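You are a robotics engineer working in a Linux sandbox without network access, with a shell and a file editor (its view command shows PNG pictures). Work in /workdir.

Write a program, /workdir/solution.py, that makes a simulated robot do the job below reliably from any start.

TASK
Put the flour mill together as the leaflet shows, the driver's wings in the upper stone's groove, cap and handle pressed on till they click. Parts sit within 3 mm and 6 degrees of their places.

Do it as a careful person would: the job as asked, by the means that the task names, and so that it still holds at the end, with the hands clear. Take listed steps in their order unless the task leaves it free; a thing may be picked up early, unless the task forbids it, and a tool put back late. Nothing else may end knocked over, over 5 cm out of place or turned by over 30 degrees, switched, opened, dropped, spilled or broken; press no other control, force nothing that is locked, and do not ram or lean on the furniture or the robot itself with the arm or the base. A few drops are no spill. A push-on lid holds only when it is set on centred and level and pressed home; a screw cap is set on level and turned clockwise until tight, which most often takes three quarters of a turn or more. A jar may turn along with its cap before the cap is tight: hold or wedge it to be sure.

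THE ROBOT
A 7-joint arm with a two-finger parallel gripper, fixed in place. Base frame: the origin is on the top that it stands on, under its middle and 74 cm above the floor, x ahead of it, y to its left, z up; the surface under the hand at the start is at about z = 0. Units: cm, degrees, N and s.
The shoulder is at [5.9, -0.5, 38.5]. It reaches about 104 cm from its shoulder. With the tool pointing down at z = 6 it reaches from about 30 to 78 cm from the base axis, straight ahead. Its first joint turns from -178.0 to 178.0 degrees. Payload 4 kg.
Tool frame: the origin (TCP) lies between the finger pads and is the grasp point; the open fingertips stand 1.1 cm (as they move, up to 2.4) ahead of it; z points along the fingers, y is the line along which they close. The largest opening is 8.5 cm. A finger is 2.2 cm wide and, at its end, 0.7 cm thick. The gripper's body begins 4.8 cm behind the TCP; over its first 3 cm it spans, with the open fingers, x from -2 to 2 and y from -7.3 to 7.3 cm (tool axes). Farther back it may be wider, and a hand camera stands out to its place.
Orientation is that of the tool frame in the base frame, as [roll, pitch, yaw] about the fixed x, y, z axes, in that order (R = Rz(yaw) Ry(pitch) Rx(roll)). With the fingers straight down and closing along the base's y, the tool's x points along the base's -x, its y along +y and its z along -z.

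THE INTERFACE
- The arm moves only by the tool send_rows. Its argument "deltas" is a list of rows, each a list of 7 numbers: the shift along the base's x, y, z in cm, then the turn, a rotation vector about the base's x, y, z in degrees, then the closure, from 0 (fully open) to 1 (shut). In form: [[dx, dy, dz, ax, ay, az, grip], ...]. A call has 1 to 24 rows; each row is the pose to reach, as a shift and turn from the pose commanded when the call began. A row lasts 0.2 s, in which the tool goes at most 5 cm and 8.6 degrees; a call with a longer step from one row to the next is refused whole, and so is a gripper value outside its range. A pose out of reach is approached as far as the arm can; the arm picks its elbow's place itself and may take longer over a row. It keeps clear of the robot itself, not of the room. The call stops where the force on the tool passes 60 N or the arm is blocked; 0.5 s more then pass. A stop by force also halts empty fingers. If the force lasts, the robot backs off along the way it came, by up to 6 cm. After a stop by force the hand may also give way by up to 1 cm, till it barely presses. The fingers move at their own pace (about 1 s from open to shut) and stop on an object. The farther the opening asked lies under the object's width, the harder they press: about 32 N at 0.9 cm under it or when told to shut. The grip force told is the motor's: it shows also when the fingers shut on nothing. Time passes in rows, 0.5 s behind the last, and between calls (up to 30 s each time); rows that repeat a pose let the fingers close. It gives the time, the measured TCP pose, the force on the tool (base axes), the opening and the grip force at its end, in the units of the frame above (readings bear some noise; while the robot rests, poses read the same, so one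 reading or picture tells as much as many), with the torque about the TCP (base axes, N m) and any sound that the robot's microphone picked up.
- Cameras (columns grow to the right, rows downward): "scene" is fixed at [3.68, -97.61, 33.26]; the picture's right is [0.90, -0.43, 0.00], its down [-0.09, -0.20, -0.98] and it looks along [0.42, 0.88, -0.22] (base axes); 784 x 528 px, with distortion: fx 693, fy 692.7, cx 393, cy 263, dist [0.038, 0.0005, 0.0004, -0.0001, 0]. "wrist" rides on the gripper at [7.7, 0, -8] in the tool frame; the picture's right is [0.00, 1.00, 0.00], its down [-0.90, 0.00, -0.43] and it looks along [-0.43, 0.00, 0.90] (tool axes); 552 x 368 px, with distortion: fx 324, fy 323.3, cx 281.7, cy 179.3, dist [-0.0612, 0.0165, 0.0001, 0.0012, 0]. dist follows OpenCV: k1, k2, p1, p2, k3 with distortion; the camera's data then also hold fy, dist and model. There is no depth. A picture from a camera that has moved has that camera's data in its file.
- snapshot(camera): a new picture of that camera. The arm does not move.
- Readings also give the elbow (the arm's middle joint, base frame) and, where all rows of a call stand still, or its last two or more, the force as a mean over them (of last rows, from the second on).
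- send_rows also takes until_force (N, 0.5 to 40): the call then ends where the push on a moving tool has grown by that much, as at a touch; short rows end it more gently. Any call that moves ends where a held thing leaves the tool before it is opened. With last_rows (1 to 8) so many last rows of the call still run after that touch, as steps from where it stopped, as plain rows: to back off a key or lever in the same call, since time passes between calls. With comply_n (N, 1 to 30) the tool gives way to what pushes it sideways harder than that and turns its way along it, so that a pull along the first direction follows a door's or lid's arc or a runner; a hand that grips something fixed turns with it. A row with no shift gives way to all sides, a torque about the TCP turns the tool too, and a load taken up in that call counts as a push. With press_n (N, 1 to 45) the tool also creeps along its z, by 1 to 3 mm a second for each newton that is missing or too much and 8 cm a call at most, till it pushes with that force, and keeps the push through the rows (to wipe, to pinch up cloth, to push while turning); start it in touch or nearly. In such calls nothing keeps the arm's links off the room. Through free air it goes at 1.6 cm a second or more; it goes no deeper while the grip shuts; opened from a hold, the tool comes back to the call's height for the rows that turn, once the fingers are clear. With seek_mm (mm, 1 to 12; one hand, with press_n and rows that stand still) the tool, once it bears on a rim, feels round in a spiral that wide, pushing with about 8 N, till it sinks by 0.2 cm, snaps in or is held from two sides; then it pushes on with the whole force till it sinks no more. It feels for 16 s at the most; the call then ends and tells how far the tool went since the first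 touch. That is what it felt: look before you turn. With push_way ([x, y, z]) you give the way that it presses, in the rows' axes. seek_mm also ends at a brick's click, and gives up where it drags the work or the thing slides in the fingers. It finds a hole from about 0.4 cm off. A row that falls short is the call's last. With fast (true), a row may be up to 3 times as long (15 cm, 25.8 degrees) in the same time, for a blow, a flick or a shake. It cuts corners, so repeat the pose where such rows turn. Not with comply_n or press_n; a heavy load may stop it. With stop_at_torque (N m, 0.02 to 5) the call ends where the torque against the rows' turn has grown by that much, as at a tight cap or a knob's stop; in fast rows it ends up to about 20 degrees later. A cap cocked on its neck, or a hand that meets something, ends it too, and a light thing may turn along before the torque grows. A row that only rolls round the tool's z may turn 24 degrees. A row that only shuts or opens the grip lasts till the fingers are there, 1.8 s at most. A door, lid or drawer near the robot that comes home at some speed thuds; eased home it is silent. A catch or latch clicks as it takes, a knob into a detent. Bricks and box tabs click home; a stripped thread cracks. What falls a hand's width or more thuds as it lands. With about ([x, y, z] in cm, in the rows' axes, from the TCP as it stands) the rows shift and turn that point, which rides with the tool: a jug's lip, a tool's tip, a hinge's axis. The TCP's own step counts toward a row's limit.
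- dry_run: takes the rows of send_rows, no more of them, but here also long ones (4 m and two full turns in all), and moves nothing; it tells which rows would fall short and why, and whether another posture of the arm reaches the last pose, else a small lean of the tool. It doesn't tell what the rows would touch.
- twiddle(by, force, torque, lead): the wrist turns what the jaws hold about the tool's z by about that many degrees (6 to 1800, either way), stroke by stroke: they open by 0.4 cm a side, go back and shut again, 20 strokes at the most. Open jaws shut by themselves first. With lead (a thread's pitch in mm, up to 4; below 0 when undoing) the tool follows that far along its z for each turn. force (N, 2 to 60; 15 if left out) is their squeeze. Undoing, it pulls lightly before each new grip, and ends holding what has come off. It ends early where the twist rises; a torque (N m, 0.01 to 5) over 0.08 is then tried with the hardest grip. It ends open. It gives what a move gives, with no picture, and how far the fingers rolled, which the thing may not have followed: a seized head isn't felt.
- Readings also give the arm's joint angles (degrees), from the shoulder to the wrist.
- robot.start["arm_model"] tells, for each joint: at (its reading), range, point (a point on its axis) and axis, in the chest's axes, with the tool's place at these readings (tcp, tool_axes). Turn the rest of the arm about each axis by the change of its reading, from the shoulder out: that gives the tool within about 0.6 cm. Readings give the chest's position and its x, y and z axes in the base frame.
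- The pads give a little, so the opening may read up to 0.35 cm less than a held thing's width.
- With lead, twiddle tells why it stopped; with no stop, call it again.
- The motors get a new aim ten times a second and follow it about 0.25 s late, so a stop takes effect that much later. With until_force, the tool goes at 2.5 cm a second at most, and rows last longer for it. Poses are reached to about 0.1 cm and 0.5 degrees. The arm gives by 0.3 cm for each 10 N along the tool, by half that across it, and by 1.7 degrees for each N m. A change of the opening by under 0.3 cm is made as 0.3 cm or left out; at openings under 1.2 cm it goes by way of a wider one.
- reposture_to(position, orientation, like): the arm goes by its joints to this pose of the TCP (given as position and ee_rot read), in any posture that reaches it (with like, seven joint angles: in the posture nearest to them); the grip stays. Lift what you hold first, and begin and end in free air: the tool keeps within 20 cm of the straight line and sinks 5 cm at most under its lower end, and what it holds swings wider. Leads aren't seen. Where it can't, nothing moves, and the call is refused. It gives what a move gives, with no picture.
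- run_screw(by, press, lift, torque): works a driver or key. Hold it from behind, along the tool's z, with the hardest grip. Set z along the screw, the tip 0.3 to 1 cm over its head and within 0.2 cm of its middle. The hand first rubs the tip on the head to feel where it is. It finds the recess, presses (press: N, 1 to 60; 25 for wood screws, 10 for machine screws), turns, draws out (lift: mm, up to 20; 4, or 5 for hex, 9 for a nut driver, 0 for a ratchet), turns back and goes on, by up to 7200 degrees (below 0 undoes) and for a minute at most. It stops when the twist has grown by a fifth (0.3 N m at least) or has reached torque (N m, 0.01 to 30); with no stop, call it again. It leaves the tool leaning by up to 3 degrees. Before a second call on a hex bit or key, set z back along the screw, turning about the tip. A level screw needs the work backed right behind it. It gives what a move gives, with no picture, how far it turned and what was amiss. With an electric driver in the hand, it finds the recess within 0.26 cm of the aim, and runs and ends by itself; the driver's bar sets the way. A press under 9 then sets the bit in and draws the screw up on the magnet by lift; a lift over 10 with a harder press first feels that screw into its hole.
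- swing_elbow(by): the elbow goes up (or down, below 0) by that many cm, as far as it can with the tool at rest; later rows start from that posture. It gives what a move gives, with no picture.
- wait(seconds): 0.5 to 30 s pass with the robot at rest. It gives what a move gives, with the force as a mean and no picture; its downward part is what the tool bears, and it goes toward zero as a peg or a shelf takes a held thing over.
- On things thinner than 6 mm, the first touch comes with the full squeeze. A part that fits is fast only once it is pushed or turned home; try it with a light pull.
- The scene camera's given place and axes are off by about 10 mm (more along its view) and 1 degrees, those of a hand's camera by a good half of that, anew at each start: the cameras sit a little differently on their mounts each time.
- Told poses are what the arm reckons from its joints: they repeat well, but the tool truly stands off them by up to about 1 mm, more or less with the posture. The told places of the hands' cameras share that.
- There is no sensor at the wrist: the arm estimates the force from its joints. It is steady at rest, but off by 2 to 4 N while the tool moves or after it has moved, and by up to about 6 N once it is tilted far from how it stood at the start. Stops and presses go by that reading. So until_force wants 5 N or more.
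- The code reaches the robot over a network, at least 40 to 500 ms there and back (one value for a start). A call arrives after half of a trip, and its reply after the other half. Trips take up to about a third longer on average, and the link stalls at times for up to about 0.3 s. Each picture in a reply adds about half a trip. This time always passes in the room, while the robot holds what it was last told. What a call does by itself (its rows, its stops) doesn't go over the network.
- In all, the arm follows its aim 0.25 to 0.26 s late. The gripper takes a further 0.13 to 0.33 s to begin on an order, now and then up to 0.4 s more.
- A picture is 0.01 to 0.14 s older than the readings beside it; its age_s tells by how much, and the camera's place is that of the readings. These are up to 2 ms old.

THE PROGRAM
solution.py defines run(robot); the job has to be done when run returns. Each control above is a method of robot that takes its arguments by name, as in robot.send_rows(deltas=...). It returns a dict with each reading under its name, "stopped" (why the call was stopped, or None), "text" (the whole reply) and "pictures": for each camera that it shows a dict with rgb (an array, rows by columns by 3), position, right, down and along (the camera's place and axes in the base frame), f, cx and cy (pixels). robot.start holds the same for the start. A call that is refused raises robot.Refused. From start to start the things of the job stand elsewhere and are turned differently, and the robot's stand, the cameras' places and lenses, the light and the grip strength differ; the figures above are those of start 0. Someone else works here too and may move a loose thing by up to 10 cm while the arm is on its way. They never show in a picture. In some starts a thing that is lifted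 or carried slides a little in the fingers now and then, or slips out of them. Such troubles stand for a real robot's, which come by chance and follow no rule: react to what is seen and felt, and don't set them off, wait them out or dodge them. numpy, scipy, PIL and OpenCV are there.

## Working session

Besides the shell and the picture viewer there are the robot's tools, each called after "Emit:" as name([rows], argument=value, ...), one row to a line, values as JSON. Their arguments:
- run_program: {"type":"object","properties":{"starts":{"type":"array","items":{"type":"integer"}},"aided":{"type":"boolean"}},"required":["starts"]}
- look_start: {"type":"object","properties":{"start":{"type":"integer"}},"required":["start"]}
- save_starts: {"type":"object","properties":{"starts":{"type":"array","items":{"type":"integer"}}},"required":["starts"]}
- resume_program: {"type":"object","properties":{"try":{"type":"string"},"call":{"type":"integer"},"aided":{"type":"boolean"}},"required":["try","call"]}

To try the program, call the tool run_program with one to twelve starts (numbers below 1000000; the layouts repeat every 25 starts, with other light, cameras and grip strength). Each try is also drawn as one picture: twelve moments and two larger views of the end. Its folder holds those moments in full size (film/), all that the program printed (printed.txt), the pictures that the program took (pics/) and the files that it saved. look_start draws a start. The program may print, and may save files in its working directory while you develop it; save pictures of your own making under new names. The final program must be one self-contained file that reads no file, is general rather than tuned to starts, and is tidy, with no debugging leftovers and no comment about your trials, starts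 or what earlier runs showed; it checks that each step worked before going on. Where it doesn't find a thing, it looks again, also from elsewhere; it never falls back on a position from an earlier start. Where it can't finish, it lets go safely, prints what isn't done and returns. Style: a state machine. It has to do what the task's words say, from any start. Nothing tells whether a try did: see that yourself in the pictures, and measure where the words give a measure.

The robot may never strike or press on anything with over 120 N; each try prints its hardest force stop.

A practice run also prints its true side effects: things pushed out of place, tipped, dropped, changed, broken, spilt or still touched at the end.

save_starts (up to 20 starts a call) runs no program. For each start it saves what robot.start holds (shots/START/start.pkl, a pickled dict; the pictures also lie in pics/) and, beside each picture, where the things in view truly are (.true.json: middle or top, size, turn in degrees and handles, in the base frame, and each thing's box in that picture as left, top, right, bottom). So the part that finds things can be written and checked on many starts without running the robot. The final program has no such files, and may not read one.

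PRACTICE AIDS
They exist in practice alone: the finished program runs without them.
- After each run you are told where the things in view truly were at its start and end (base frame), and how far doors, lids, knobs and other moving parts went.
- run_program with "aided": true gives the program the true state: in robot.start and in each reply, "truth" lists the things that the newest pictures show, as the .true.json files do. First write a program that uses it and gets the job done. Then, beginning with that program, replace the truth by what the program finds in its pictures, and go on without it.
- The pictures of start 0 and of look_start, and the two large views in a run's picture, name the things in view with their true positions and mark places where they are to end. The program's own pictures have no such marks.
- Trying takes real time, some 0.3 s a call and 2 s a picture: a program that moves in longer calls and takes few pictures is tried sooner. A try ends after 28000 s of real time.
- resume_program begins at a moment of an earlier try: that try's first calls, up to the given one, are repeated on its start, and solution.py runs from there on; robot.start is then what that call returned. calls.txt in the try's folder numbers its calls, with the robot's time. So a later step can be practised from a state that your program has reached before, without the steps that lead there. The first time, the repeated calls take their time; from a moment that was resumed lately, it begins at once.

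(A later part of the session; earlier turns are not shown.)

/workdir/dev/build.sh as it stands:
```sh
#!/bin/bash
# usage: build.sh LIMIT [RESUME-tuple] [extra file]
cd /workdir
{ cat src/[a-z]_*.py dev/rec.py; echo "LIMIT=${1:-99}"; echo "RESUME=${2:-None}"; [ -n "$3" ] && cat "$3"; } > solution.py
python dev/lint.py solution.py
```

```bash
cd /workdir && wc -c src/*.py && dev/build.sh 99 && cp -r src tmp/src_034 && cat src/n_job.py | head -300
```

```text
  2931 src/a_math.py
  4167 src/b_shape.py
 10192 src/c_parts.py
 11296 src/d_view.py
  3124 src/e_fit.py
  5535 src/f_kin.py
 14115 src/g_find.py
  3366 src/h_world.py
 11450 src/i_plan.py
  4809 src/j_arm.py
 13564 src/k_eyes.py
 30591 src/n_job.py
115140 total
lint done


# ----------------------------------------------------------------------------
# The job, as a state machine
# ----------------------------------------------------------------------------

# seat: the part's pose in the mill's frame. entry: how far from the seat it first meets anything.
# guide: the part that it has to line up with there. bed: the part that it lines up with in the end.
# short: how far from the seat the fingers take it. snug: within that of the seat, a touch means that it is on.
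# finish: the state that brings it home once it is let go. way: the side from which it comes.
Step = namedtuple("Step", "name seat entry guide bed short snug finish way", defaults=(0.0, 0.35, "check", Z))
SPINDLE_FOOT = 4.0
SPINDLE_TIP = SPINDLE_FOOT + SPINDLE_LENGTH


def threaded(name, height, guide, bed, **more):
    return Step(name, shift(z=height), SPINDLE_TIP - height, guide, bed, **more)


STEPS = [
    Step("bed stone", shift(z=DECK), BUSH_TOP - DECK, "housing", "housing"),
    Step("runner stone", shift(z=DECK + STONE), 0.0, "housing", "housing"),
    Step("spindle", shift(z=SPINDLE_FOOT), DECK + 2 * STONE - SPINDLE_FOOT, "housing", "housing", snug=2.6),
    threaded("driver", 9.8, "spindle", "runner stone"),
    threaded("spring", 12.2, "spindle", "driver"),
    threaded("hoop", DECK, "housing", "runner stone", short=2.2, snug=4.7, finish="rock"),
    threaded("hopper", 11.0, "hoop", "hoop"),
    threaded("bar", 14.9, "spindle", "hopper"),
    threaded("crank", 16.6, "spindle", "bar"),
    threaded("cap", 18.2, "spindle", "spindle", snug=0.8, finish="click"),
    Step("handle", shift(PIN_AT, 0, 17.4), PIN_TOP - 0.8, "crank", "crank", snug=0.8, finish="click"),
    Step("drawer", shift(0, FRONT, SILL), 7.8, "housing", "housing", short=2.9, snug=3.5, finish="shut", way=-Y),
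]
HOVER, SLIDE, TOUCH = 1.3, 2.0, 7.0
MOST_SETBACKS, MOST_PECKS, MOST_PUSHES, MOST_NUDGES, MOST_PARKS = 12, 24, 24, 3, 4


class Job(Scout):
    """Each state is a method that does one thing, checks it, and names the next state."""

    def __init__(self, robot):
        super().__init__(robot)
        self.step, self.done = STEPS[0], []
        self.setbacks, self.trouble, self.shunned = 0, None, []
        self.nudges, self.parks = Counter(), Counter()
        self.clicks_before, self.mill_in_doubt = 0, False
        self.grip = self.source = self.target = None
        self.parking = False
        self.turned, self.drop, self.way_out = np.eye(4), 0.0, Z

    @property
    def next_look(self):
        return "inspect" if self.step.name in self.done else "check"

    @property
    def clicked(self):
        return self.arm.clicks > self.clicks_before

    @property
    def entry(self):
        return 0.0 if self.parking else self.step.entry

    @property
    def way(self):
        return Z if self.parking else self.world.at["housing"][:3, :3] @ self.step.way

    @property
    def overreach(self):
        """By how much a stone lay farther out than the shoulder lifts it with ease."""
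        return max(stance(self.source.tool)[1] - 86, 0) * self.step.name.endswith("stone")

    def run(self, state="start"):
        while state != "end":
            dbg("==", state, self.step.name); checkpoint(self, state)  #dbg
            try:
                state = getattr(self, state)()
            except Exception as trouble:
                dbg("!! setback", state, trouble if isinstance(trouble, Setback) else "CRASH " + __import__("traceback").format_exc())  #dbg
                self.setbacks, self.trouble = self.setbacks + 1, f"{self.step.name}: {trouble}"
                state = "recover" if self.setbacks <= MOST_SETBACKS else "give_up"

    def count_setback(self):
        """Notes a setback that the state itself has an answer to."""
        self.setbacks += 1
        if self.setbacks > MOST_SETBACKS:
            raise Setback("it has been tried too often")

    def mill_frame(self, name):
        """The mill's frame as a seated part has it: moved to that part's axis at its top, and turned with it."""
        housing, part = self.world.at["housing"], PARTS[name]
        local = inverse(housing) @ self.world.at[name]
        top = apply(local, (0, 0, part.shape.corners[:, 2].max()))
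        return housing @ shift(*top[:2]) @ turn(z=wrap(heading(local[:3, 0]), part.period) if part.period else 0)

    def track(self, height):
        """The pose of the part on its way down, at a height over its seat."""
        if self.parking:
            return raised(self.target.at, height)
        step = self.step
        high = step.entry - 1.9
        low = max(high - 1.5, 0.3 * high)
        share = np.interp(height, (low, high), (0, 1)) if high > 0 else 1
        frame = between(self.mill_frame(step.bed), self.mill_frame(step.guide), share)
        return pose(self.way * height + Z * min(height / 10, 0.2) * (1 - self.way[2])) @ frame @ step.seat @ self.turned

    def height(self):
        """How far the held part is over its seat."""
        return (self.arm.tool @ self.in_hand - self.track(0))[:3, 3] @ self.way

    def on_mill(self, at):
        """Whether a part at this pose is over the place where it belongs."""
        seat = self.world.at["housing"] @ self.step.seat
        return np.linalg.norm(at[:2, 3] - seat[:2, 3]) < 2.5 and at[2, 3] > seat[2, 3] - 1.5

    def holding(self):
        return abs(self.arm.opening - self.grip.width) < max(0.25, 0.15 * self.grip.width)

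    def must_hold(self):
        if not self.holding():
            raise Setback("it is not in the fingers")

    def start(self):
        self.survey(20 * (self.setbacks % 3) - 60 * (self.setbacks % 3 == 2))
        return "locate"

    def locate(self):
        if len(self.done) >= LIMIT: return "end"  #dbg
        self.passed_over = ("housing", *self.done)
        if self.mill_in_doubt:
            self.find_mill()
        if len(self.done) == len(STEPS):
            return "inspect"
        self.step = STEPS[len(self.done)]
        name, enough = self.step.name, SURE - 0.04 if self.setbacks > 1 else FOUND
        if not (name in self.world.at and self.measure(name) > enough or self.find(name)):
            raise Setback("it is not to be seen")
        return "plan"

    def move_mill(self, to):
        """Notes a new pose of the housing. What is on it goes along."""
        move = to @ inverse(self.world.at["housing"])
        for name in ("housing", *self.done):
            self.world.at[name] = move @ self.world.at[name]

    def find_mill(self):
        before = self.world.at["housing"]
        found = self.measure("housing") > FOUND or self.find("housing")
        now, self.world.at["housing"] = self.world.at.get("housing"), before
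        if not found:
            raise Setback("the mill is not to be seen")
        self.move_mill(now if now[:3, 0] @ before[:3, 0] > 0 else now @ shift(y=-2.5) @ turn(z=180))
        self.mill_in_doubt = False

    def see_mill(self, views):
        """Makes sure that the mill still stands where it stood, give or take a little."""
        shape, views = PARTS["housing"].shape, self.screened(views, "housing")
        belief = leeway((0.1, 0.1, 0.01), (0.01, 0.01, 0.3))
        at = fit(shape, self.world.at["housing"], views, belief, (3, 2, 1.5, 1, 1))[0]
        dbg("mill", likeness(shape, at, views), err("housing", at))  #dbg
        if likeness(shape, at, views)[0] < FOUND - 0.1:
            self.find_mill()
        else:
            self.move_mill(at)

    def mill_has_moved(self, view):
        """Whether a picture that should show the housing fairly well shows it gone from its place."""
        shape, at, views = PARTS["housing"].shape, self.world.at["housing"], self.screened([view], "housing")
        return view.open_to(apply(at, shape.specks)).mean() > 0.22 and not stays(shape, at, views, 10.0, 0.14)

    def plan(self):
        step, self.parking = self.step, False
        self.drop = 0.0 if self.on_mill(self.world.at[step.name]) else step.short
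        goal = pose(self.way * self.drop) @ self.world.at["housing"] @ step.seat
        move = plan_move(self.world, step.name, goal, step.entry * self.way[2] + HOVER, self.shunned)
        if move is None:
            return "make_room"
        self.grip, self.source, self.target, self.parking = move
        self.parks[step.name] += self.parking
        if self.parking and self.parks[step.name] > MOST_PARKS:
            self.shunned.append(self.grip)
            self.count_setback()
        self.turned, self.drop = (np.eye(4), 0.0) if self.parking else (inverse(goal) @ self.target.at, self.drop)
        dbg("plan", self.grip.cost, self.grip.tool[:3, 3], self.source.cost, stance(self.source.tool), self.source.opening, self.target.cost, stance(self.target.tool), self.target.opening, self.parking)  #dbg
        return "pick"

    def make_room(self):
        """Where no grip will do, looks at the loose parts next to the wanted one, and sets one of them aside."""
        world, wanted = self.world, self.step.name
        self.count_setback()

        def distance(step):
            shape = PARTS[step.name].shape
            return cloud_gap(world.at[step.name], shape.bounds, apply(world.at[wanted], PARTS[wanted].shape.cloud), 9)

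        loose = [step for step in STEPS if step.name in world.at and step.name not in (wanted, "spindle", *self.done)]
        for step in sorted((step for step in loose if distance(step) < 4), key=distance):
            before = distance(step)
            if self.measure(step.name) < FOUND:
                del world.at[step.name]
            if step.name not in world.at or distance(step) > before + 0.5:
                return "plan"
            move = plan_aside(world, step.name)
            if move:
                self.grip, self.source, self.target, self.parking = move
                self.step, self.turned, self.drop = step, np.eye(4), 0.0
                return "pick"
        return "locate"

    def grasp(self, above):
        """Comes down on the part from a height, if it is still where it was seen, and closes the fingers on it."""
        name, arm, grip = self.step.name, self.arm, self.grip
        shape, at, up = PARTS[name].shape, self.source.at, self.source.way
        self.way_out = up
        self.go(within_reach(pose(up * above) @ self.source.tool))
        arm.open_to(self.source.opening)
        views = self.screened([self.snap()], name)
        at = fit(shape, at, views, leeway((0.1, 0.1, 0.04), (0.3, 0.3, 1)), (3, 2, 1.5, 1, 1))[0]
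        dbg("before pick", likeness(shape, at, views), change(self.source.at, at)); show("pick", views, shape, at)  #dbg
        if name not in self.done and not stays(shape, at, views, 10.0, 0.22):
            raise Setback("it has moved")
        tool = at @ grip.tool
        if not (arm.line(pose(up * 3) @ tool, 1.0, until_force=12) and arm.line(tool, 0.3, until_force=9)):
            if apart(arm.tool, tool) > 0.45:
                self.shunned.append(grip)
                raise Setback("the fingers met something")
        arm.open_to(0)
        off = apply(inverse(arm.tool), tool[:3, 3])
        dbg("gripped", arm.opening, grip.width, off)  #dbg
        if not self.holding():
            self.shunned.append(grip)
            raise Setback("the fingers did not close on it")
        self.held, self.in_hand, self.way_out = name, shift(off[0], 0, off[2]) @ inverse(grip.tool), way_up(tool)

    def pick(self):
        at = self.source.at
        clear = self.entry + HOVER + SLIDE - (at[2, 3] - self.track(0)[2, 3]) if self.on_mill(at) else 0.0
        self.grasp(max(5.0, clear))
        self.clicks_before = self.arm.clicks
        if self.overreach:
            inward = unit((SHOULDER_AT - at[:3, 3]) * (1, 1, 0))
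            self.arm.move_by(Z * 6 + inward * self.overreach, 0.12)
        else:
            self.arm.move_by(way_up(self.source.tool) * max(clear, 6.0 if self.held == "spindle" else 3.5), 0.6)
        if not self.holding():
            self.shunned.append(self.grip)
            raise Setback("it did not come up with the fingers")
        return "carry"

    def see_held(self, earlier=()):
        """Finds how the part sits between the pads, from a new picture and earlier ones. Gives the picture."""
        part, view = PARTS[self.held], self.snap()
        self.must_hold()
        views = [each.taken_from(view.tool) for each in earlier] + self.screened([view], self.held)
        at = find_held(part, view.tool @ self.in_hand, self.grip, views)
        dbg("held", likeness(part.shape, at, views)[0], change(view.tool @ self.in_hand @ pose(self.grip.centre), at @ pose(self.grip.centre)), err(self.held, at)); show("held", views[-1:], part.shape, at)  #dbg
        self.in_hand = inverse(view.tool) @ at
        return view

    def see_guide(self, views):
        """Sets the place of the guide right, by the pictures that also show the held part."""
        name, world = self.step.guide, self.world
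        shape, before = PARTS[name].shape, world.at[name]
        if name == "spindle":
            self.see_spindle(views, 0.3)
        else:
            belief = leeway((0.08, 0.08, 0.02), (0.05, 0.05, 0.3))
            world.at[name] = fit(shape, before, self.screened(views, name), belief, (3, 2, 1.5, 1, 1))[0]
        dbg("guide", likeness(shape, world.at[name], views), change(before @ shift(z=shape.corners[:, 2].max()), world.at[name] @ shift(z=shape.corners[:, 2].max())), err(name, world.at[name])); show("guide", views[-1:], shape, world.at[name])  #dbg

    def see_spindle(self, views, lean):
        """Finds how the seated spindle leans and is turned."""
        shape, at = PARTS["spindle"].shape, self.world.at["spindle"]
        views, belief = self.screened(views, "spindle"), leeway((0.02, 0.02, 0.03), (lean, lean, 3 * lean))
        starts = [nudged(at, np.r_[0, 0, 0, step]) for step in lattice(1.5 * lean, 1.0)]
        fits = [fit(shape, start, views, belief, (3, 2, 1.5, 1, 1), STILL[0], at)[0] for start in starts]
        self.world.at["spindle"] = max(fits, key=lambda at: likeness(shape, at, views)[0])

    def carry(self):
        self.go(within_reach(raised(self.track(self.entry + HOVER), SLIDE) @ inverse(self.in_hand)), 3.0)
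        return "align"

    def align(self):
        views = [self.see_held()]
        if not (self.parking or self.setbacks) and self.mill_has_moved(views[0]):
            return "put_back"
        for _ in range(3):
            self.arm.line(self.track(self.entry + HOVER) @ inverse(self.in_hand), 0.5)
            before = self.in_hand
            views = [views[-1], self.see_held(views[-1:])]
            if apart(before, self.in_hand) < 0.3:
                break
        if not self.parking:
            self.see_guide(views)
        self.arm.line(self.track(self.entry + 0.7) @ inverse(self.in_hand), 0.3, until_force=TOUCH)
        return "insert"

    def descend(self, down_to, aside):
        """Lowers the held part along its track, a little aside of it, till it touches. False if it did."""
        start = self.height()
        heights = np.linspace(start, down_to, 2 + int(abs(start - down_to) / 0.14))[1:]
```

```bash
cd /workdir && sed -n 301,600p src/n_job.py
```

```text
        fading = np.clip((heights + 1) / start, 0, 1) if start > 1 else np.ones(len(heights))
        poses = [nudged(self.track(height), aside * share) for height, share in zip(heights, fading)]
        free = self.arm.follow([at @ inverse(self.in_hand) for at in poses], until_force=TOUCH)
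        dbg("  descend", free, self.height(), aside, self.arm.force, self.arm.clicks)  #dbg
        self.must_hold()
        return free

    def rub(self):
        """Slides and turns the caught part to and fro under a light push, so that it can drop in."""
        at, phases = self.track(self.height() - 0.15), np.linspace(0, 2 * math.pi, 72)
        across = self.mill_frame(self.step.bed)[:3, 1]
        self.arm.follow([nudged(at, np.r_[across * 0.18 * math.sin(phase), Z * 2.5 * math.sin(6 * phase)])
                         @ inverse(self.in_hand) for phase in phases], until_force=15)

    def insert(self):
        """Lowers the part to its seat. Where it catches, lifts it a hair and tries again beside that place."""
        aside, pecks, caught, snug = np.zeros(6), 0, math.inf, 0.35 if self.parking else self.step.snug
        for _ in range(MOST_PECKS):
            if self.descend(self.drop or -1.0, aside) and not self.drop:
                self.see_held()
                if self.height() < -0.7 and not self.parking:
                    raise Setback("it finds nothing to rest on")
            if self.height() < max(snug, self.drop + 0.2):
                return "release"
            if self.height() < caught - 0.4:
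                pecks = 0
            if pecks % 8 == 0:
                self.see_held()
                if self.height() < snug or self.parking:
                    return "release"
            caught, pecks = self.height(), pecks + 1
            if self.held == "driver" and caught < 1.1 and pecks % 2:
                aside = np.zeros(6)
                self.rub()
                continue
            spread = (0.12 if caught > self.entry - 0.5 or self.held == "spindle" else 0.06) * math.sqrt(pecks)
            aside = np.r_[apply(swing(Z, self.way) @ turn(z=137.5 * pecks), (spread, 0, 0)),
                          Z * (0, 1, -1)[pecks % 3] * min(pecks / 2, 5) * max(self.way[2], 0.2)]
            self.arm.move_by(self.way * 0.35, 0.35)
            self.arm.line(nudged(self.track(caught + 0.35), aside) @ inverse(self.in_hand), 0.3)
        if caught < min(SLIDE, self.entry - 1.0):
            self.descend(-1.0, np.zeros(6))
            return "release"
        raise Setback("it does not go in")

    def let_go(self):
        arm, name = self.arm, self.held
        self.world.at[name] = arm.tool @ self.in_hand
        arm.open_to(self.target.opening)
        self.held = None
        self.way_out = self.target.way
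        arm.move_by(self.way_out * max(5.0, self.entry * self.way[2] + 1.0), 0.8)
        arm.open_to(FULL_OPENING)

    def release(self):
        self.let_go()
        return "locate" if self.parking else self.step.finish

    def put_back(self):
        """Frees the hand, so as to look for the mill afresh."""
        self.target, self.parking, self.drop, self.mill_in_doubt = self.source, True, 0.0, True
        self.count_setback()
        return "carry"

    def proud(self):
        """How far from its seat the part is thought to be."""
        return (self.world.at[self.step.name] - self.track(0))[:3, 3] @ self.way

    def best_pushers(self, choices, opening):
        """Of several sets of tool poses, given in the frame of the seated part, the set that suits the arm best."""
        home, cloud, spin = self.track(0), self.world.cloud(self.step.name), self.arm.stance()[5]

        def cost(tool):
            cramped = max(1.0 - self.world.room(tool, opening, cloud), 0)
            return effort(tool) + 10 * cramped + abs(stance(tool)[5] - spin) / 200

        return min(([home @ each for each in choice] for choice in choices), key=lambda tools: sum(map(cost, tools)))

    def rock(self):
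        """Works the snug hoop down over the stones, with the open fingertips on one side and the other in turn."""
        arm, on_rim = self.arm, shift(3.5, 0, 5.4) @ turn(y=25) @ shift(-1.1, 0, fingertip(FULL_OPENING))
        tools = self.best_pushers([[turn(z=yaw + side) @ on_rim @ turn(z=side + spin) @ DOWN for side in (0, 180)]
                                   for yaw in range(0, 180, 15) for spin in (0, 180)], FULL_OPENING)
        sides, gains, lead = [self.proud()] * 2, [1.0, 1.0], 1.0
        for k in range(MOST_PUSHES):
            side = k % 2
            self.go(raised(tools[side], max(sides) + 1.4))
            arm.line(raised(tools[side], max(min(sides) - lead, -1.1)), 0.3, until_force=36)
            height = (arm.tool - tools[side])[2, 3]
            dbg("  rock", height, arm.force)  #dbg
            gains[side], sides[side] = sides[side] - height, height
            lead += 0.2 * (gains[side] < 0.4)
            arm.move_by(Z * 2.5, 0.8)
            self.world.at["hoop"] = self.track(max(*sides, 0))
            if max(gains) < 0.15 and (max(sides) < 0.2 or lead > 2.2):
                break
        return "check"

    def click(self):
        """Presses the part home with the shut fingertips, harder each time, till it clicks."""
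        arm, top = self.arm, PARTS[self.step.name].shape.corners[:, 2].max()
        tool, = self.best_pushers([[shift(z=top + fingertip(0)) @ turn(z=yaw) @ DOWN] for yaw in range(0, 360, 15)], 0)
        arm.open_to(0)
        self.go(raised(tool, self.proud() + 1.4))
        arm.line(raised(tool, -1.0), 0.2, until_force=TOUCH)
        dbg("  touch", (arm.tool - tool)[2, 3], arm.force, arm.clicks)  #dbg
        for force in (9, 13, 17, 21, 26, 31, 38, 45):
            if not self.clicked:
                arm.follow([arm.aim] * 6, press_n=force)
                dbg("  press", force, (arm.tool - tool)[2, 3], arm.force, arm.clicks)  #dbg
        self.world.at[self.step.name] = self.track(max((arm.tool - tool)[2, 3], 0))
        arm.move_by(Z * 5, 0.8)
        arm.open_to(FULL_OPENING)
        return "check"

    def shut(self):
        """Pushes the drawer in by its knob, with the side of the shut fingers."""
        arm = self.arm
        tool, = self.best_pushers([[shift(0, -3.4, 0.7) @ turn(x=lean) @ turn(z=yaw) @ DOWN @ shift(z=-fingertip(0))]
                                   for lean in (0, 10, 20) for yaw in (-90, 90)], 0)
        arm.open_to(0)
        self.go(pose(self.way * (self.proud() + 1.6)) @ tool)
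        arm.line(pose(self.way * -0.8) @ tool, 0.2, until_force=TOUCH)
        dbg("  touch", (arm.tool - tool)[:3, 3] @ self.way, arm.force, arm.clicks)  #dbg
        self.world.at["drawer"] = self.track(max((arm.tool - tool)[:3, 3] @ self.way, 0))
        arm.move_by(self.way * 2, 0.8)
        arm.move_by(Z * 6)
        arm.open_to(FULL_OPENING)
        return self.next_look

    def check(self):
        """Looks whether the part sits in its place."""
        name, world = self.step.name, self.world
        shape, left_at = PARTS[name].shape, world.at[name]
        world.at[name] = self.track(0)
        centre = apply(world.at[name], shape.middle)
        if "spindle" in self.done + [name] and name != "drawer":
            centre = (centre + apply(world.at["spindle"], (0, 0, SPINDLE_LENGTH))) / 2
        views = self.look(centre, 22, 38, 3, name)
        self.see_mill(views)
        views, seat, guesses = self.screened(views, name), self.track(0), []
        for height in np.arange(0, self.entry + 1, 0.4):
            moves = lattice(0.6, 0.15)
            scores = likeness(shape, self.track(height), views, moves, 0.1)
            guesses.append((scores.max(), pose(moves[scores.argmax()]) @ self.track(height)))
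        starts = [left_at, seat] + [at for _, at in leading(guesses, 2)]
        fits = [fit(shape, at, views, leeway(0.3, 3), (3, 2, 2, 1.5, 1.5, 1, 1))[0] for at in starts]
        score, at = max(((likeness(shape, at, views)[0], at) for at in fits), key=score_of)
        world.at[name] = at
        if "spindle" in self.done + [name]:
            self.see_spindle(views, 1.0)
            dbg("spindle", change(np.eye(4), inverse(world.at["housing"]) @ world.at["spindle"]), err("spindle", world.at["spindle"]))  #dbg
        dbg("check", score, self.misfit(self.step), err(name, at)); show("check", views, shape, at, [(PARTS["spindle"].shape, world.at["spindle"])])  #dbg
        if score < FOUND - 0.08:
            self.count_setback()
            world.at[name] = left_at
            if not self.find(name):
                world.at[name] = left_at
                raise Setback("it is not to be seen")
            return "plan"
        return self.verdict()

    def verdict(self):
        """Says how to go on from where the part was just seen."""
        step = self.step
        aside, height = self.misfit(step)
        if step.finish == "click":
            home = self.clicked
        else:
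            home = height < 0.35 and aside < (0.2 if step.finish == "shut" else 1.3)
        if not home:
            self.count_setback()
            beside = np.linalg.norm((self.track(self.proud()) - self.world.at[step.name])[:3, 3])
            return step.finish if step.finish != "check" and beside < 1.2 and self.proud() < step.snug else "plan"
        if step.name == "runner stone" and self.wants_nudge(step):
            return "straighten"
        self.done.append(step.name)
        self.setbacks, self.shunned = 0, []
        self.world.pile = DECK + STONE * min(len(self.done), 2)
        return "locate"

    def true_place(self, step, at):
        """Of the poses in which a part is in its place, the nearest to a pose."""
        seat, period = self.world.at["housing"] @ step.seat, PARTS[step.name].period
        yaw = heading((inverse(seat) @ at)[:3, 0])
        return seat @ turn(z=yaw - wrap(yaw, period) if period else yaw)

    def misfit(self, step):
        """How far any point of a part is beside its place, and how far above or below."""
        at, corners = self.world.at[step.name], PARTS[step.name].shape.corners
        off = apply(at, corners) - apply(self.true_place(step, at), corners)
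        return np.array([np.linalg.norm(off[:, :2], axis=1).max(), np.abs(off[:, 2]).max()])

    def wants_nudge(self, step):
        return self.misfit(step)[0] > 0.22 and self.nudges[step.name] < MOST_NUDGES

    def straighten(self):
        """Pinches a part that is on but out of true, and slides it to its place."""
        step, world = self.step, self.world
        self.nudges[step.name] += 1
        site = Site(world, PARTS[step.name], world.at[step.name], world.cloud(step.name))
        _, self.grip, self.source, self.target = best_move(site, site, self.shunned)
        if self.grip is None:
            return self.next_look
        dbg("plan", self.grip.cost, self.grip.tool[:3, 3], self.source.cost, stance(self.source.tool), self.source.opening)  #dbg
        self.grasp(5.0)
        self.see_held()
        at = self.arm.tool @ self.in_hand
        move = change(at, self.true_place(step, at)) * (1, 1, 0, 0, 0, 1)
        self.arm.line(nudged(self.arm.tool, move, at[:3, 3]), 0.1, until_force=TOUCH)
        dbg("nudged", move, self.arm.force, self.arm.stopped)  #dbg
        self.let_go()
        return self.next_look

    def inspect(self):
        """Looks the whole mill over, and has what is out of true set right."""
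        world, steps = self.world, {step.name: step for step in STEPS}
        views = self.look(apply(world.at["housing"], (1.5, -1.5, 13)), 27, 35, 3)
        views += self.look(apply(world.at["housing"], (0, FRONT, 6)), 26, 40, 1, "drawer")
        self.see_mill(views)
        astray = []
        for name in ("hoop", "hopper", "bar", "crank", "cap", "handle", "drawer"):
            shape, seen = PARTS[name].shape, self.screened(views, name)
            at = self.mill_frame("crank") @ steps[name].seat if name in ("cap", "handle") else world.at[name]
            at = best_turn(shape, at, seen, 12) if name in ("bar", "crank") else at
            world.at[name] = fit(shape, at, seen, leeway(0.3, (1, 1, 3)), (3, 2, 2, 1.5, 1.5, 1, 1))[0]
            dbg("inspect", name, likeness(shape, world.at[name], seen), self.misfit(steps[name]), err(name, world.at[name]))  #dbg
            if self.misfit(steps[name]).max() > 0.5 or likeness(shape, world.at[name], seen)[0] < 0.12:
                astray.append(name)
        show("inspect", views, PARTS["hopper"].shape + PARTS["housing"].shape.moved(shift(z=-11)), world.at["hopper"], [(PARTS[n].shape, world.at[n]) for n in ("bar", "crank", "cap", "handle", "drawer")])  #dbg
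        for name, state in (("bar", "straighten"), ("cap", "straighten"), ("handle", "straighten"), ("drawer", "shut")):
            if self.wants_nudge(steps[name]):
                self.step = steps[name]
                self.nudges[name] += state == "shut"
                return state
        print("Not quite in place: " + ", ".join(astray) if astray else "The mill is put together.")
        return "end"

    def lift_clear(self):
        """Takes the held part back out the way it went in."""
        if self.way[2] < 0.5 and self.height() < self.entry + 0.5:
            self.arm.line(self.track(self.entry + HOVER) @ inverse(self.in_hand), 0.6, until_force=15)
        self.arm.move_by(Z * np.clip(self.entry + HOVER + SLIDE - self.height(), 2, 16), 0.6, until_force=15)

    def back_off(self):
        """Gets the empty fingers clear of whatever they were at."""
        arm = self.arm
        if self.grip and arm.opening < FULL_OPENING - 0.5:
            arm.open_to(max(arm.opening, min(self.grip.width + 0.8, FULL_OPENING)))
            arm.move_by(self.way_out * 6, 0.8, until_force=15)
        arm.open_to(FULL_OPENING)

    def recover(self):
        """Gets the hand clear after a setback, and goes on from what it has or has not in its fingers."""
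        if self.world.unseen_below:
            return "start"
        at = self.arm.tool @ self.in_hand if self.held else None
        if self.held and self.holding():
            if not self.parking and self.on_mill(at) and -0.7 < self.height() < self.step.snug:
                return "release"
            self.lift_clear()
            go_on = self.parking or self.setbacks % 2 or self.on_mill(self.source.at) or self.overreach
            return "carry" if go_on else "put_back"
        self.held = None
        self.back_off()
        if at is None:
            at = self.world.at.get(self.step.name)
        else:
            self.world.at[self.step.name] = raised(at, self.world.ledge(at[None, :3, 3])[0] - at[2, 3])
        return "check" if at is not None and self.on_mill(at) and self.step.name not in self.done else "locate"

    def give_up(self):
        """Sets down what it holds, gets clear, and tells what is left."""
        with suppress(Exception):
            if self.held and self.holding():
                with suppress(Setback):
                    self.lift_clear()
                    self.go(raised(self.source.at, self.entry + HOVER) @ inverse(self.in_hand), 3.0)
                self.arm.move_by(Z * (1 - self.arm.tool[2, 3]), 0.4, until_force=TOUCH)
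                self.let_go()
            self.back_off()
        left = ", ".join(step.name for step in STEPS[len(self.done):]) or "the last look over the mill"
        print(f"Not done: {left} ({self.trouble}).")
        return "end"


def run(robot):
    return dev_run(robot)  #dbg
    Job(robot).run()
```

```bash
cd /workdir && cat src/k_eyes.py src/j_arm.py src/h_world.py
```

```text
# ----------------------------------------------------------------------------
# Moving about and looking
# ----------------------------------------------------------------------------

PLAINEST_FIRST = ("hopper", "bed stone", "runner stone", "bar", "driver", "cap", "drawer", "hoop", "crank", "spring",
                  "handle")


class Setback(Exception):
    """A step did not go as planned."""


class Scout:
    """Takes the hand from place to place, and keeps the world up to date with what its camera sees."""

    def __init__(self, robot):
        self.arm = Arm(robot)
        self.world = World()
        self.mount = self.arm.told_mount
        self.table = np.zeros(4)
        self.held = None
        self.in_hand = None
        self.passed_over = ()

    def load(self):
        return (PARTS[self.held].shape, self.in_hand) if self.held else None

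    def way_to(self, goal):
        """The legs of a clear way to a pose, or None. A load stays low for as long as it can."""
        here, there = self.arm.stance(), stance(goal)
        bulk = round(self.arm.opening, 1), self.world.cloud(self.held), self.load()
        first = low_start(self.world, here, there, *bulk) if self.held else []
        rest = first and route(self.world, first[-1][1], there, *bulk)
        return first + rest if rest else route(self.world, here, there, *bulk)

    def travel(self, goal, pace):
        """Follows a clear way to a pose. False if something stopped it."""
        legs, to_wall = self.way_to(goal), self.world.to_wall
        if legs is None:
            raise Setback("no clear way")
        dbg("go", stance(goal), "over", legs[0][1][2], len(legs))  #dbg
        for a, b, bulge in legs:
            spin = 70 if min(to_wall(elbow_for(from_stance(end))) for end in (a, b)) > 26 else 35
            pieces = math.ceil(abs(b[5] - a[5]) / spin + 1e-6) if np.abs(b - a).max() > 0.02 else 0
            for k in range(pieces):
                if not self.arm.follow(leg(a, b, bulge, pace, k / pieces, 1 / pieces)):
                    return False
                self.arm.lift_elbow(to_wall(self.arm.elbow) < min(18, to_wall(elbow_for(self.arm.aim)) - 4))
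        return True

    def untangle(self):
        """Sets the arm's posture right, high over the table and with the wrist nearly straight."""
        arm = self.arm
        dbg("!! untangle", arm.joints)  #dbg
        arm.move_by(Z * max(37 - arm.aim[2, 3], 0), 3.0, until_force=20)
        bearing, *_, spin = arm.stance()
        neutral = from_stance([np.clip(bearing, -35, 35), 50, 37, 0, -33, np.clip(spin, -120, 120)])
        with suppress(Setback, arm.robot.Refused):
            self.travel(neutral, 3.0)
            if arm.tool[2, 3] > 32:
                arm.reposture(neutral)

    def go(self, goal, pace=4.5):
        """Goes through free air to a pose."""
        if self.arm.stuck or self.arm.tangled() and not self.held:
            self.untangle()
        if not self.travel(goal, pace):
            raise Setback("stopped on the way: " + self.arm.stopped)

    def snap(self):
        view = View(self.arm.picture(), self.arm.tool, self.mount, self.table)
        view.hand = (hand_shape(self.arm.opening), self.arm.tool)
        view.screens = [view.hand]
        return view

    def screened(self, views, *without):
        for view in views:
            view.screens = [view.hand] + self.world.things(self.held, *without)
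            if self.held and self.held not in without:
                view.screens.append((PARTS[self.held].shape, view.tool @ self.in_hand))
        return views

    def look(self, target, distance, slant, count, name=None, eyes=()):
        """Pictures of a place from several sides; if a part is named, with little in front of it."""
        views, eyes, cloud = [], list(eyes), self.world.cloud()
        specks = apply(self.world.at[name], self.world.shapes[name].specks) if name else np.array([target])
        for _ in range(count):
            choices = []
            for cost, tool in viewpoints(self.mount, np.asarray(target), distance, slant, eyes, self.arm.stance()[5]):
                if len(choices) == 25:
                    break
                if self.world.room(tool, FULL_OPENING, cloud) > 2.0:
                    eye, covered = (tool @ self.mount)[:3, 3], np.zeros(len(specks), bool)
                    for shape, at in self.world.things(name):
                        covered |= hidden(shape, apply(inverse(at), eye), apply(inverse(at), specks))
                    choices.append((cost + 5 * covered.mean(), tool))
            choices.sort(key=lambda choice: choice[0])
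            goal = next((tool for _, tool in choices[:6] if self.way_to(tool)), None)
            if goal is None:
                return views + (self.look(target, distance + 6, slant, count - len(views), name, eyes)
                                if distance < 70 else [])
            self.go(goal)
            views.append(self.snap())
            eyes.append(views[-1].eye)
        return views

    def seek(self, name, views, region=True, propped=False):
        """Searches the views for a thing, in a region of the plan. Gives its likeness and pose."""
        part, world = PARTS[name], self.world
        shape, floor = part.shape, world.ground_of(name)
        free = world.free_plan(name, "peg", *self.passed_over) > 1.0
        if name == "board":
            free &= world.floor(SQUARES).reshape(free.shape) == 0
        amount = plan_map(shape.stuff[0], floor(SQUARES, 0.0) + part.sprawl[:, 2].max() / 2, self.screened(views, name))
        allowed = (free | propped) & (world.table > 2) & region
        spots, reach = likely_spots(part, amount, free, allowed, 4), max(3.0, 0.45 * shape.radius)
        if name == "housing":
            spots += likely_spots(Part(bush_shape(), 0), plan_map(STEEL, BUSH_TOP, views), free, allowed, 4)
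        hints = self.fallen_spindle(views, allowed) if name == "spindle" else []
        score, at = search(part, spots, views, floor, reach, propped, hints)
        if score < FOUND and shape.radius > 10:
            everywhere = SQUARES[(SQUARES % int(1.4 * reach) == 0).all(1) & allowed.ravel()]
            score, at = max((score, at), search(part, everywhere, views, floor, reach), key=score_of)
        dbg("seek", name, score, err(name, at))  #dbg
        return score, at

    def fallen_spindle(self, views, allowed):
        """Likely poses of the spindle, which may have come to lean at any slant."""
        ends = stretches(views)
        ends = ends[sample(allowed.astype(np.float32), ends.mean(1)[:, None, 1::-1] - PLAN[0, 0, ::-1])[:, 0] > 0.5]
        strange = KDTree(self.world.cloud("spindle")).query(ends)[0].max(1) > 1.0
        return rod_poses(PARTS["spindle"].shape, ends[strange], views)

    def survey(self, aside):
        """Looks round, turned aside by some degrees; learns how the camera sits, and notes where things are."""
        world = self.world = World()
        self.arm.open_to(FULL_OPENING)
        self.arm.move_by(Z * max(38 - self.arm.tool[2, 3], 0), 4)
        views = []
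        for bearing, radius, out in ((45, 42, -10), (35, 54, -28), (0, 54, -28), (-35, 54, -28), (-45, 42, -10),
                                     (0, 40, -5)):
            self.go(from_stance([bearing + aside, radius, 47, 0, out, 0]))
            views.append(self.snap())
        self.table = table_colour(views)
        for view in views:
            view.table = self.table
        world.table = table_top(views)
        region = True
        for name in ("housing", "leaflet"):
            score, at = self.seek(name, views, region)
            if score < FOUND - 0.08:
                raise Setback(f"the {name} is not to be seen")
            world.at[name], region = at, np.linalg.norm(PLAN - at[:2, 3], axis=2) < 45
        world.unseen_below = 17.5
        views += self.calibrate(views)
        self.find_boards(views)
        for board in world.boards:
            eyes = []
            for x, y in ((-7, -7), (7, -7), (7, 7), (-7, 7)):
                views += self.look(apply(board, (x, y, BOARD)), 40, 18, 1, eyes=eyes[-1:])
                eyes.append(views[-1].eye)
        world.table = table_top(self.screened(views))
        facing = world.at["housing"][:3, 0]
        world.wall = facing, (SQUARES[world.table.ravel() > 0] @ facing[:2]).max()
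        dbg("wall", world.wall[1] - world.at["housing"][:3, 3] @ facing)  #dbg
        world.at["leaflet"] = settle(PARTS["leaflet"].shape, world.at["leaflet"], self.screened(views, "leaflet"), 1.5)
        dbg("leaflet", err("leaflet", world.at["leaflet"]))  #dbg
        self.find_boards(views)
        self.find_socket(views)
        for name in 2 * PLAINEST_FIRST:
            if name not in world.at:
                score, at = self.seek(name, views)
                if score > FOUND:
                    world.at[name] = at
        world.unseen_below = 0.0

    def calibrate(self, older):
        """Learns the camera's true place on the hand from close views of the housing, from all round."""
        world, part = self.world, PARTS["housing"]
        views, centre = [], apply(world.at["housing"], (0, -1.25, DECK))
        for distance, slant in ((30, 5), (25, 30), (23, 20), (28, 35), (22, 15), (25, 30), (34, 25)):
            views += self.look(centre, distance, slant, 1, eyes=[view.eye for view in views])
        _, at = search(part, [centre[:2]], self.screened(views, "housing"), world.floor, 2.5)
        self.mount, (world.at["housing"],) = calibrate([(part.shape, on_table(at))], views, self.mount,
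                                                       np.geomspace(10, 1, 20))
        for view in older + views:
            view.mounted(self.mount)
        dbg("mount", change(self.arm.told_mount, self.mount), likeness(part.shape, world.at["housing"], views), err("housing", world.at["housing"]))  #dbg
        return views

    def find_boards(self, views):
        self.world.boards = []
        for _ in range(2):
            score, at = self.seek("board", views)
            if score > FOUND - 0.08:
                self.world.boards.append(settle(PARTS["board"].shape, at, views, 0.5))

    def find_socket(self, views):
        """Finds the corner of a board at which the spindle stands in its socket."""
        shape, moves, guesses = PARTS["spindle"].shape + SOCKET + PEG, lattice(2.4, 0.3), []
        for board, yaw in product(self.world.boards, (0, 90, 180, 270)):
            at = board @ turn(z=yaw) @ SOCKET_AT
            near = clearest(self.screened(views), shape, at, 5)
            scores = likeness(shape, at, near, moves, 0.2)
            guesses.append((scores.max(), pose(moves[scores.argmax()]) @ at))
        score, at = max(guesses, key=score_of, default=(0, None))
        dbg("socket", np.array([g[0] for g in guesses]), err("spindle", at))  #dbg
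        if score > 0.25:
            self.world.at.update(socket=at, peg=at, spindle=at)

    def measure(self, name):
        """Looks closely at a loose part where it is thought to be. Gives how well it matches there."""
        part, world = PARTS[name], self.world
        centre = apply(world.at[name], part.shape.middle)
        if name == "spindle" and world.at[name][2, 2] > 0.9:
            views = self.screened(self.look(centre + 3 * Z, 22, 45, 3, name), name)
            at = max((fit(part.shape, world.at[name] @ turn(z=yaw), views, leeway((0.15, 0.15, 0.1), (2, 2, 20)),
                          about=np.zeros(3))[0] for yaw in (0, 22, 45, 67)),
                     key=lambda at: likeness(part.shape, at, views)[0])
            score = likeness(part.shape, at, views)[0]
        else:
            views = self.screened(self.look(centre, 16 + 1.2 * part.shape.radius, 28, 3, name), name)
            floor = world.ground_of(name)
            score, at = search(part, [centre[:2]], views, floor, 2.0, name != "housing", [world.at[name]])
            if at is not None:
                score, at = polish(part.shape, at, views, floor)
        dbg("measure", name, score, err(name, at)); show(f"measure {name}", views, part.shape, at)  #dbg
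        if score > FOUND:
            world.at[name] = at
        return score

    def find(self, name):
        """Looks for a part that is not where it was thought to be: round about there, then all over the table."""
        world = self.world
        last, best = world.at.pop(name, None), (FOUND, None)
        grid = SQUARES[(SQUARES % 28 == 0).all(1) & (world.table.ravel() > 0)]
        grid = grid[np.abs(np.linalg.norm(grid - SHOULDER_AT[:2], axis=1) - 60) < 42]
        rounds = [(sorted(grid, key=heading), 1, world.table > -1)]
        if last is not None:
            rounds.insert(0, ([last[:2, 3]], 3, np.linalg.norm(PLAN - last[:2, 3], axis=2) < 20))
        for places, count, region in rounds:
            views = [view for x, y in places for view in self.look((x, y, 2.0), 38, 20, count)]
            for _ in range(3):
                score, at = self.seek(name, views, region, name != "housing")
                if score < FOUND - 0.1:
                    break
                world.at[name] = at
                best = max(best, (self.measure(name), world.at.pop(name)), key=score_of)
                if best[0] > SURE - 0.04:
                    break
                region = region & (np.linalg.norm(PLAN - apply(at, PARTS[name].shape.middle)[:2], axis=2) > 4)
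            if best[0] > SURE - 0.04:
                break
        if best[1] is not None:
            world.at[name] = best[1]
        return best[1] is not None


# ----------------------------------------------------------------------------
# The arm
# ----------------------------------------------------------------------------

def camera_pose(picture):
    return pose(picture["position"], Rotation.from_matrix(
        np.c_[picture["right"], picture["down"], picture["along"]]).as_matrix())


class Arm:
    """Moves the robot. It keeps the latest readings, and the aim: the pose last commanded."""

    def __init__(self, robot):
        self.robot = robot
        self.clicks, self.stuck = 0, False
        self.note(robot.start)
        self.aim = self.tool
        self.closure = 0.0
        self.told_mount = inverse(self.tool) @ camera_pose(robot.start["pictures"]["wrist"])

    def note(self, reply):
        self.tool = pose(reply["position"], Rotation.from_euler("xyz", reply["ee_rot"], degrees=True).as_matrix())
        self.opening = reply["grip_width"]
        self.force = np.array(reply["contact_force"], float)
        self.joints = reply["joint angles"]
        self.elbow = np.array(reply["elbow"], float)
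        self.stopped = reply.get("stopped")
        self.clicks += any(line.startswith("heard") and ("snap" in line or "click" in line)
                           for line in reply.get("text", "").splitlines())

    def stance(self):
        now = stance(self.aim)
        now[5] += 360 * round((self.joints[6] - now[5]) / 360)
        return now

    def follow(self, poses, **stops):
        """Goes through the poses, a row each. False if something stopped it."""
        rows = []
        for before, after in zip([self.aim] + poses, poses):
            step = change(before, after)
            count = math.ceil(max(np.linalg.norm(step[:3]) / 4.8, np.linalg.norm(step[3:]) / 8.2, 1))
            rows += [between(before, after, (k + 1) / count) for k in range(count)]
        for first in range(0, len(rows), 24):
            origin, batch = self.aim, rows[first:first + 24]
            self.note(self.robot.send_rows(deltas=[[*map(float, change(origin, row)), self.closure] for row in batch],
                                           **stops))
            self.aim = batch[-1]
            if self.stopped and "on the row's line" in self.stopped:
                passed = [between(a, b, k / 8) for a, b in zip([origin] + batch, batch) for k in range(9)]
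                self.aim = min(passed, key=lambda aim: apart(aim, self.tool))
            elif self.stopped or "press_n" in stops or "comply_n" in stops:
                self.aim = self.tool
            elif apart(self.aim, self.tool) > 2.0:
                self.aim, self.stopped, self.stuck = self.tool, "it fell short", True
            if self.stopped:
                return False
        return True

    def line(self, goal, pace=1.5, **stops):
        """Goes straight to a pose, by pace cm a row."""
        step = change(self.aim, goal)
        count = math.ceil(max(np.linalg.norm(step[:3]) / pace, np.linalg.norm(step[3:]) / (4 * max(pace, 0.3)), 1))
        return self.follow([between(self.aim, goal, (k + 1) / count) for k in range(count)], **stops)

    def move_by(self, offset, pace=1.5, **stops):
        return self.line(within_reach(pose(offset) @ self.aim), pace, **stops)

    def lift_elbow(self, anyway):
        """The elbow drifts aside as the arm moves about; this brings it back on top."""
        sunk = (elbow_for(self.aim) - self.elbow)[2]
        if sunk > 1.5 or anyway:
            with suppress(self.robot.Refused):
                self.note(self.robot.swing_elbow(by=float(max(sunk, 0) + 0.6)))

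    def tangled(self):
        """Whether the joints have drifted far from the posture that the plans reckon with."""
        return self.joints[5] < 0 or abs(self.joints[4]) > 150 or abs(self.joints[0] - stance(self.aim)[0]) > 80

    def reposture(self, goal):
        """Goes to a pose by the joints, into the posture that the plans reckon with."""
        angles = Rotation.from_matrix(goal[:3, :3]).as_euler("xyz", degrees=True)
        self.note(self.robot.reposture_to(position=goal[:3, 3].tolist(), orientation=angles.tolist(),
                                          like=joints_for(goal).tolist()))
        self.aim, self.stuck = self.tool, False

    def open_to(self, opening):
        self.closure = float(np.clip(1 - opening / FULL_OPENING, 0, 1))
        self.follow([self.aim] * 3)

    def picture(self):
        """A picture from the hand, at rest in free air, where the aim can be set right by the readings."""
        self.note(self.robot.wait(seconds=0.5))
        picture = self.robot.snapshot(camera="wrist")["pictures"]["wrist"]
        self.tool = camera_pose(picture) @ inverse(self.told_mount)
        self.aim = between(self.aim, self.tool, 0.5 if apart(self.aim, self.tool) < 0.3 else 1.0)
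        return picture


# ----------------------------------------------------------------------------
# What is known to be where, and how much room that leaves the hand
# ----------------------------------------------------------------------------

class World:
    def __init__(self):
        self.shapes = {name: part.shape for name, part in PARTS.items()}
        self.shapes.update(stand=ROBOT_STAND, socket=SOCKET, peg=PEG)
        self.at = {"stand": np.eye(4)}
        self.boards = []
        self.table = np.zeros(PLAN.shape[:2])
        self.unseen_below = 27.0
        self.pile = DECK
        self.wall = (X, math.inf)

    def things(self, *without):
        return [(self.shapes[name], at) for name, at in self.at.items() if name not in without]

    def cloud(self, *without):
        return np.vstack([apply(at, shape.cloud) for shape, at in self.things(*without)])

    def floor(self, points, margin=0.0):
        """The height of the table or board under each point."""
        height = np.zeros(len(points))
        for board in self.boards:
            local = (points[:, :2] - board[:2, 3]) @ board[:2, :2]
            height[(np.abs(local) < np.array([14, 15]) + margin).all(1)] = BOARD
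        return height

    def ledge(self, points, margin=0.0):
        """The height of the floor, or of the mill, on which a loose thing would lie at each point."""
        height = self.floor(points, margin)
        if "housing" in self.at:
            local = (points[:, :2] - self.at["housing"][:2, 3]) @ self.at["housing"][:2, :2]
            height[(np.abs(local + (0, 1.25)) < np.array([8.5, 8.25]) + margin).all(1)] = DECK
            height[np.linalg.norm(local, axis=1) < 5 + margin] = self.pile
        return height

    def ground_of(self, name):
        """The heights on which a thing may lie, as a function like ledge."""
        return self.ledge if self.shapes[name].radius < 10 else lambda points, margin: np.zeros(len(points))

    def height_over_floor(self, points):
        return (points[:, 2] - np.maximum(self.floor(points, 0.4), self.unseen_below)).min()

    def to_wall(self, points):
        facing, wall = self.wall
        return wall - np.max(points @ facing)

    def free_plan(self, *without):
        """For each square of the plan, how far it is from the things."""
        free = np.ones(PLAN.shape[:2], np.uint8)
        for shape, at in self.things(*without):
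            squares = np.round(apply(at, shape.corners)[:, 1::-1] - PLAN[0, 0, ::-1]).astype(np.int32)
            cv2.fillConvexPoly(free, cv2.convexHull(squares), 0)
        return cv2.distanceTransform(free, cv2.DIST_L2, 3)

    def gap(self, frame, boxes, cloud):
        """How near boxes that ride with a frame come to the floor or to a cloud of points."""
        corners = apply(frame, corners_of(boxes))
        return min(cloud_gap(frame, boxes, cloud), self.height_over_floor(corners), self.to_wall(corners))

    def room(self, tool, opening, cloud, held=None):
        """The least gap that the hand, and a thing held at a pose in the tool's frame, leave."""
        gaps = [self.gap(tool, finger_boxes(opening), cloud), self.gap(tool, BODY_BOXES, cloud) - 0.2,
                self.to_wall(elbow_for(tool)) - 9.0]
        if held:
            shape, in_hand = held
            gaps.append(self.gap(tool @ in_hand, shape.bounds, cloud))
        return min(gaps)
```

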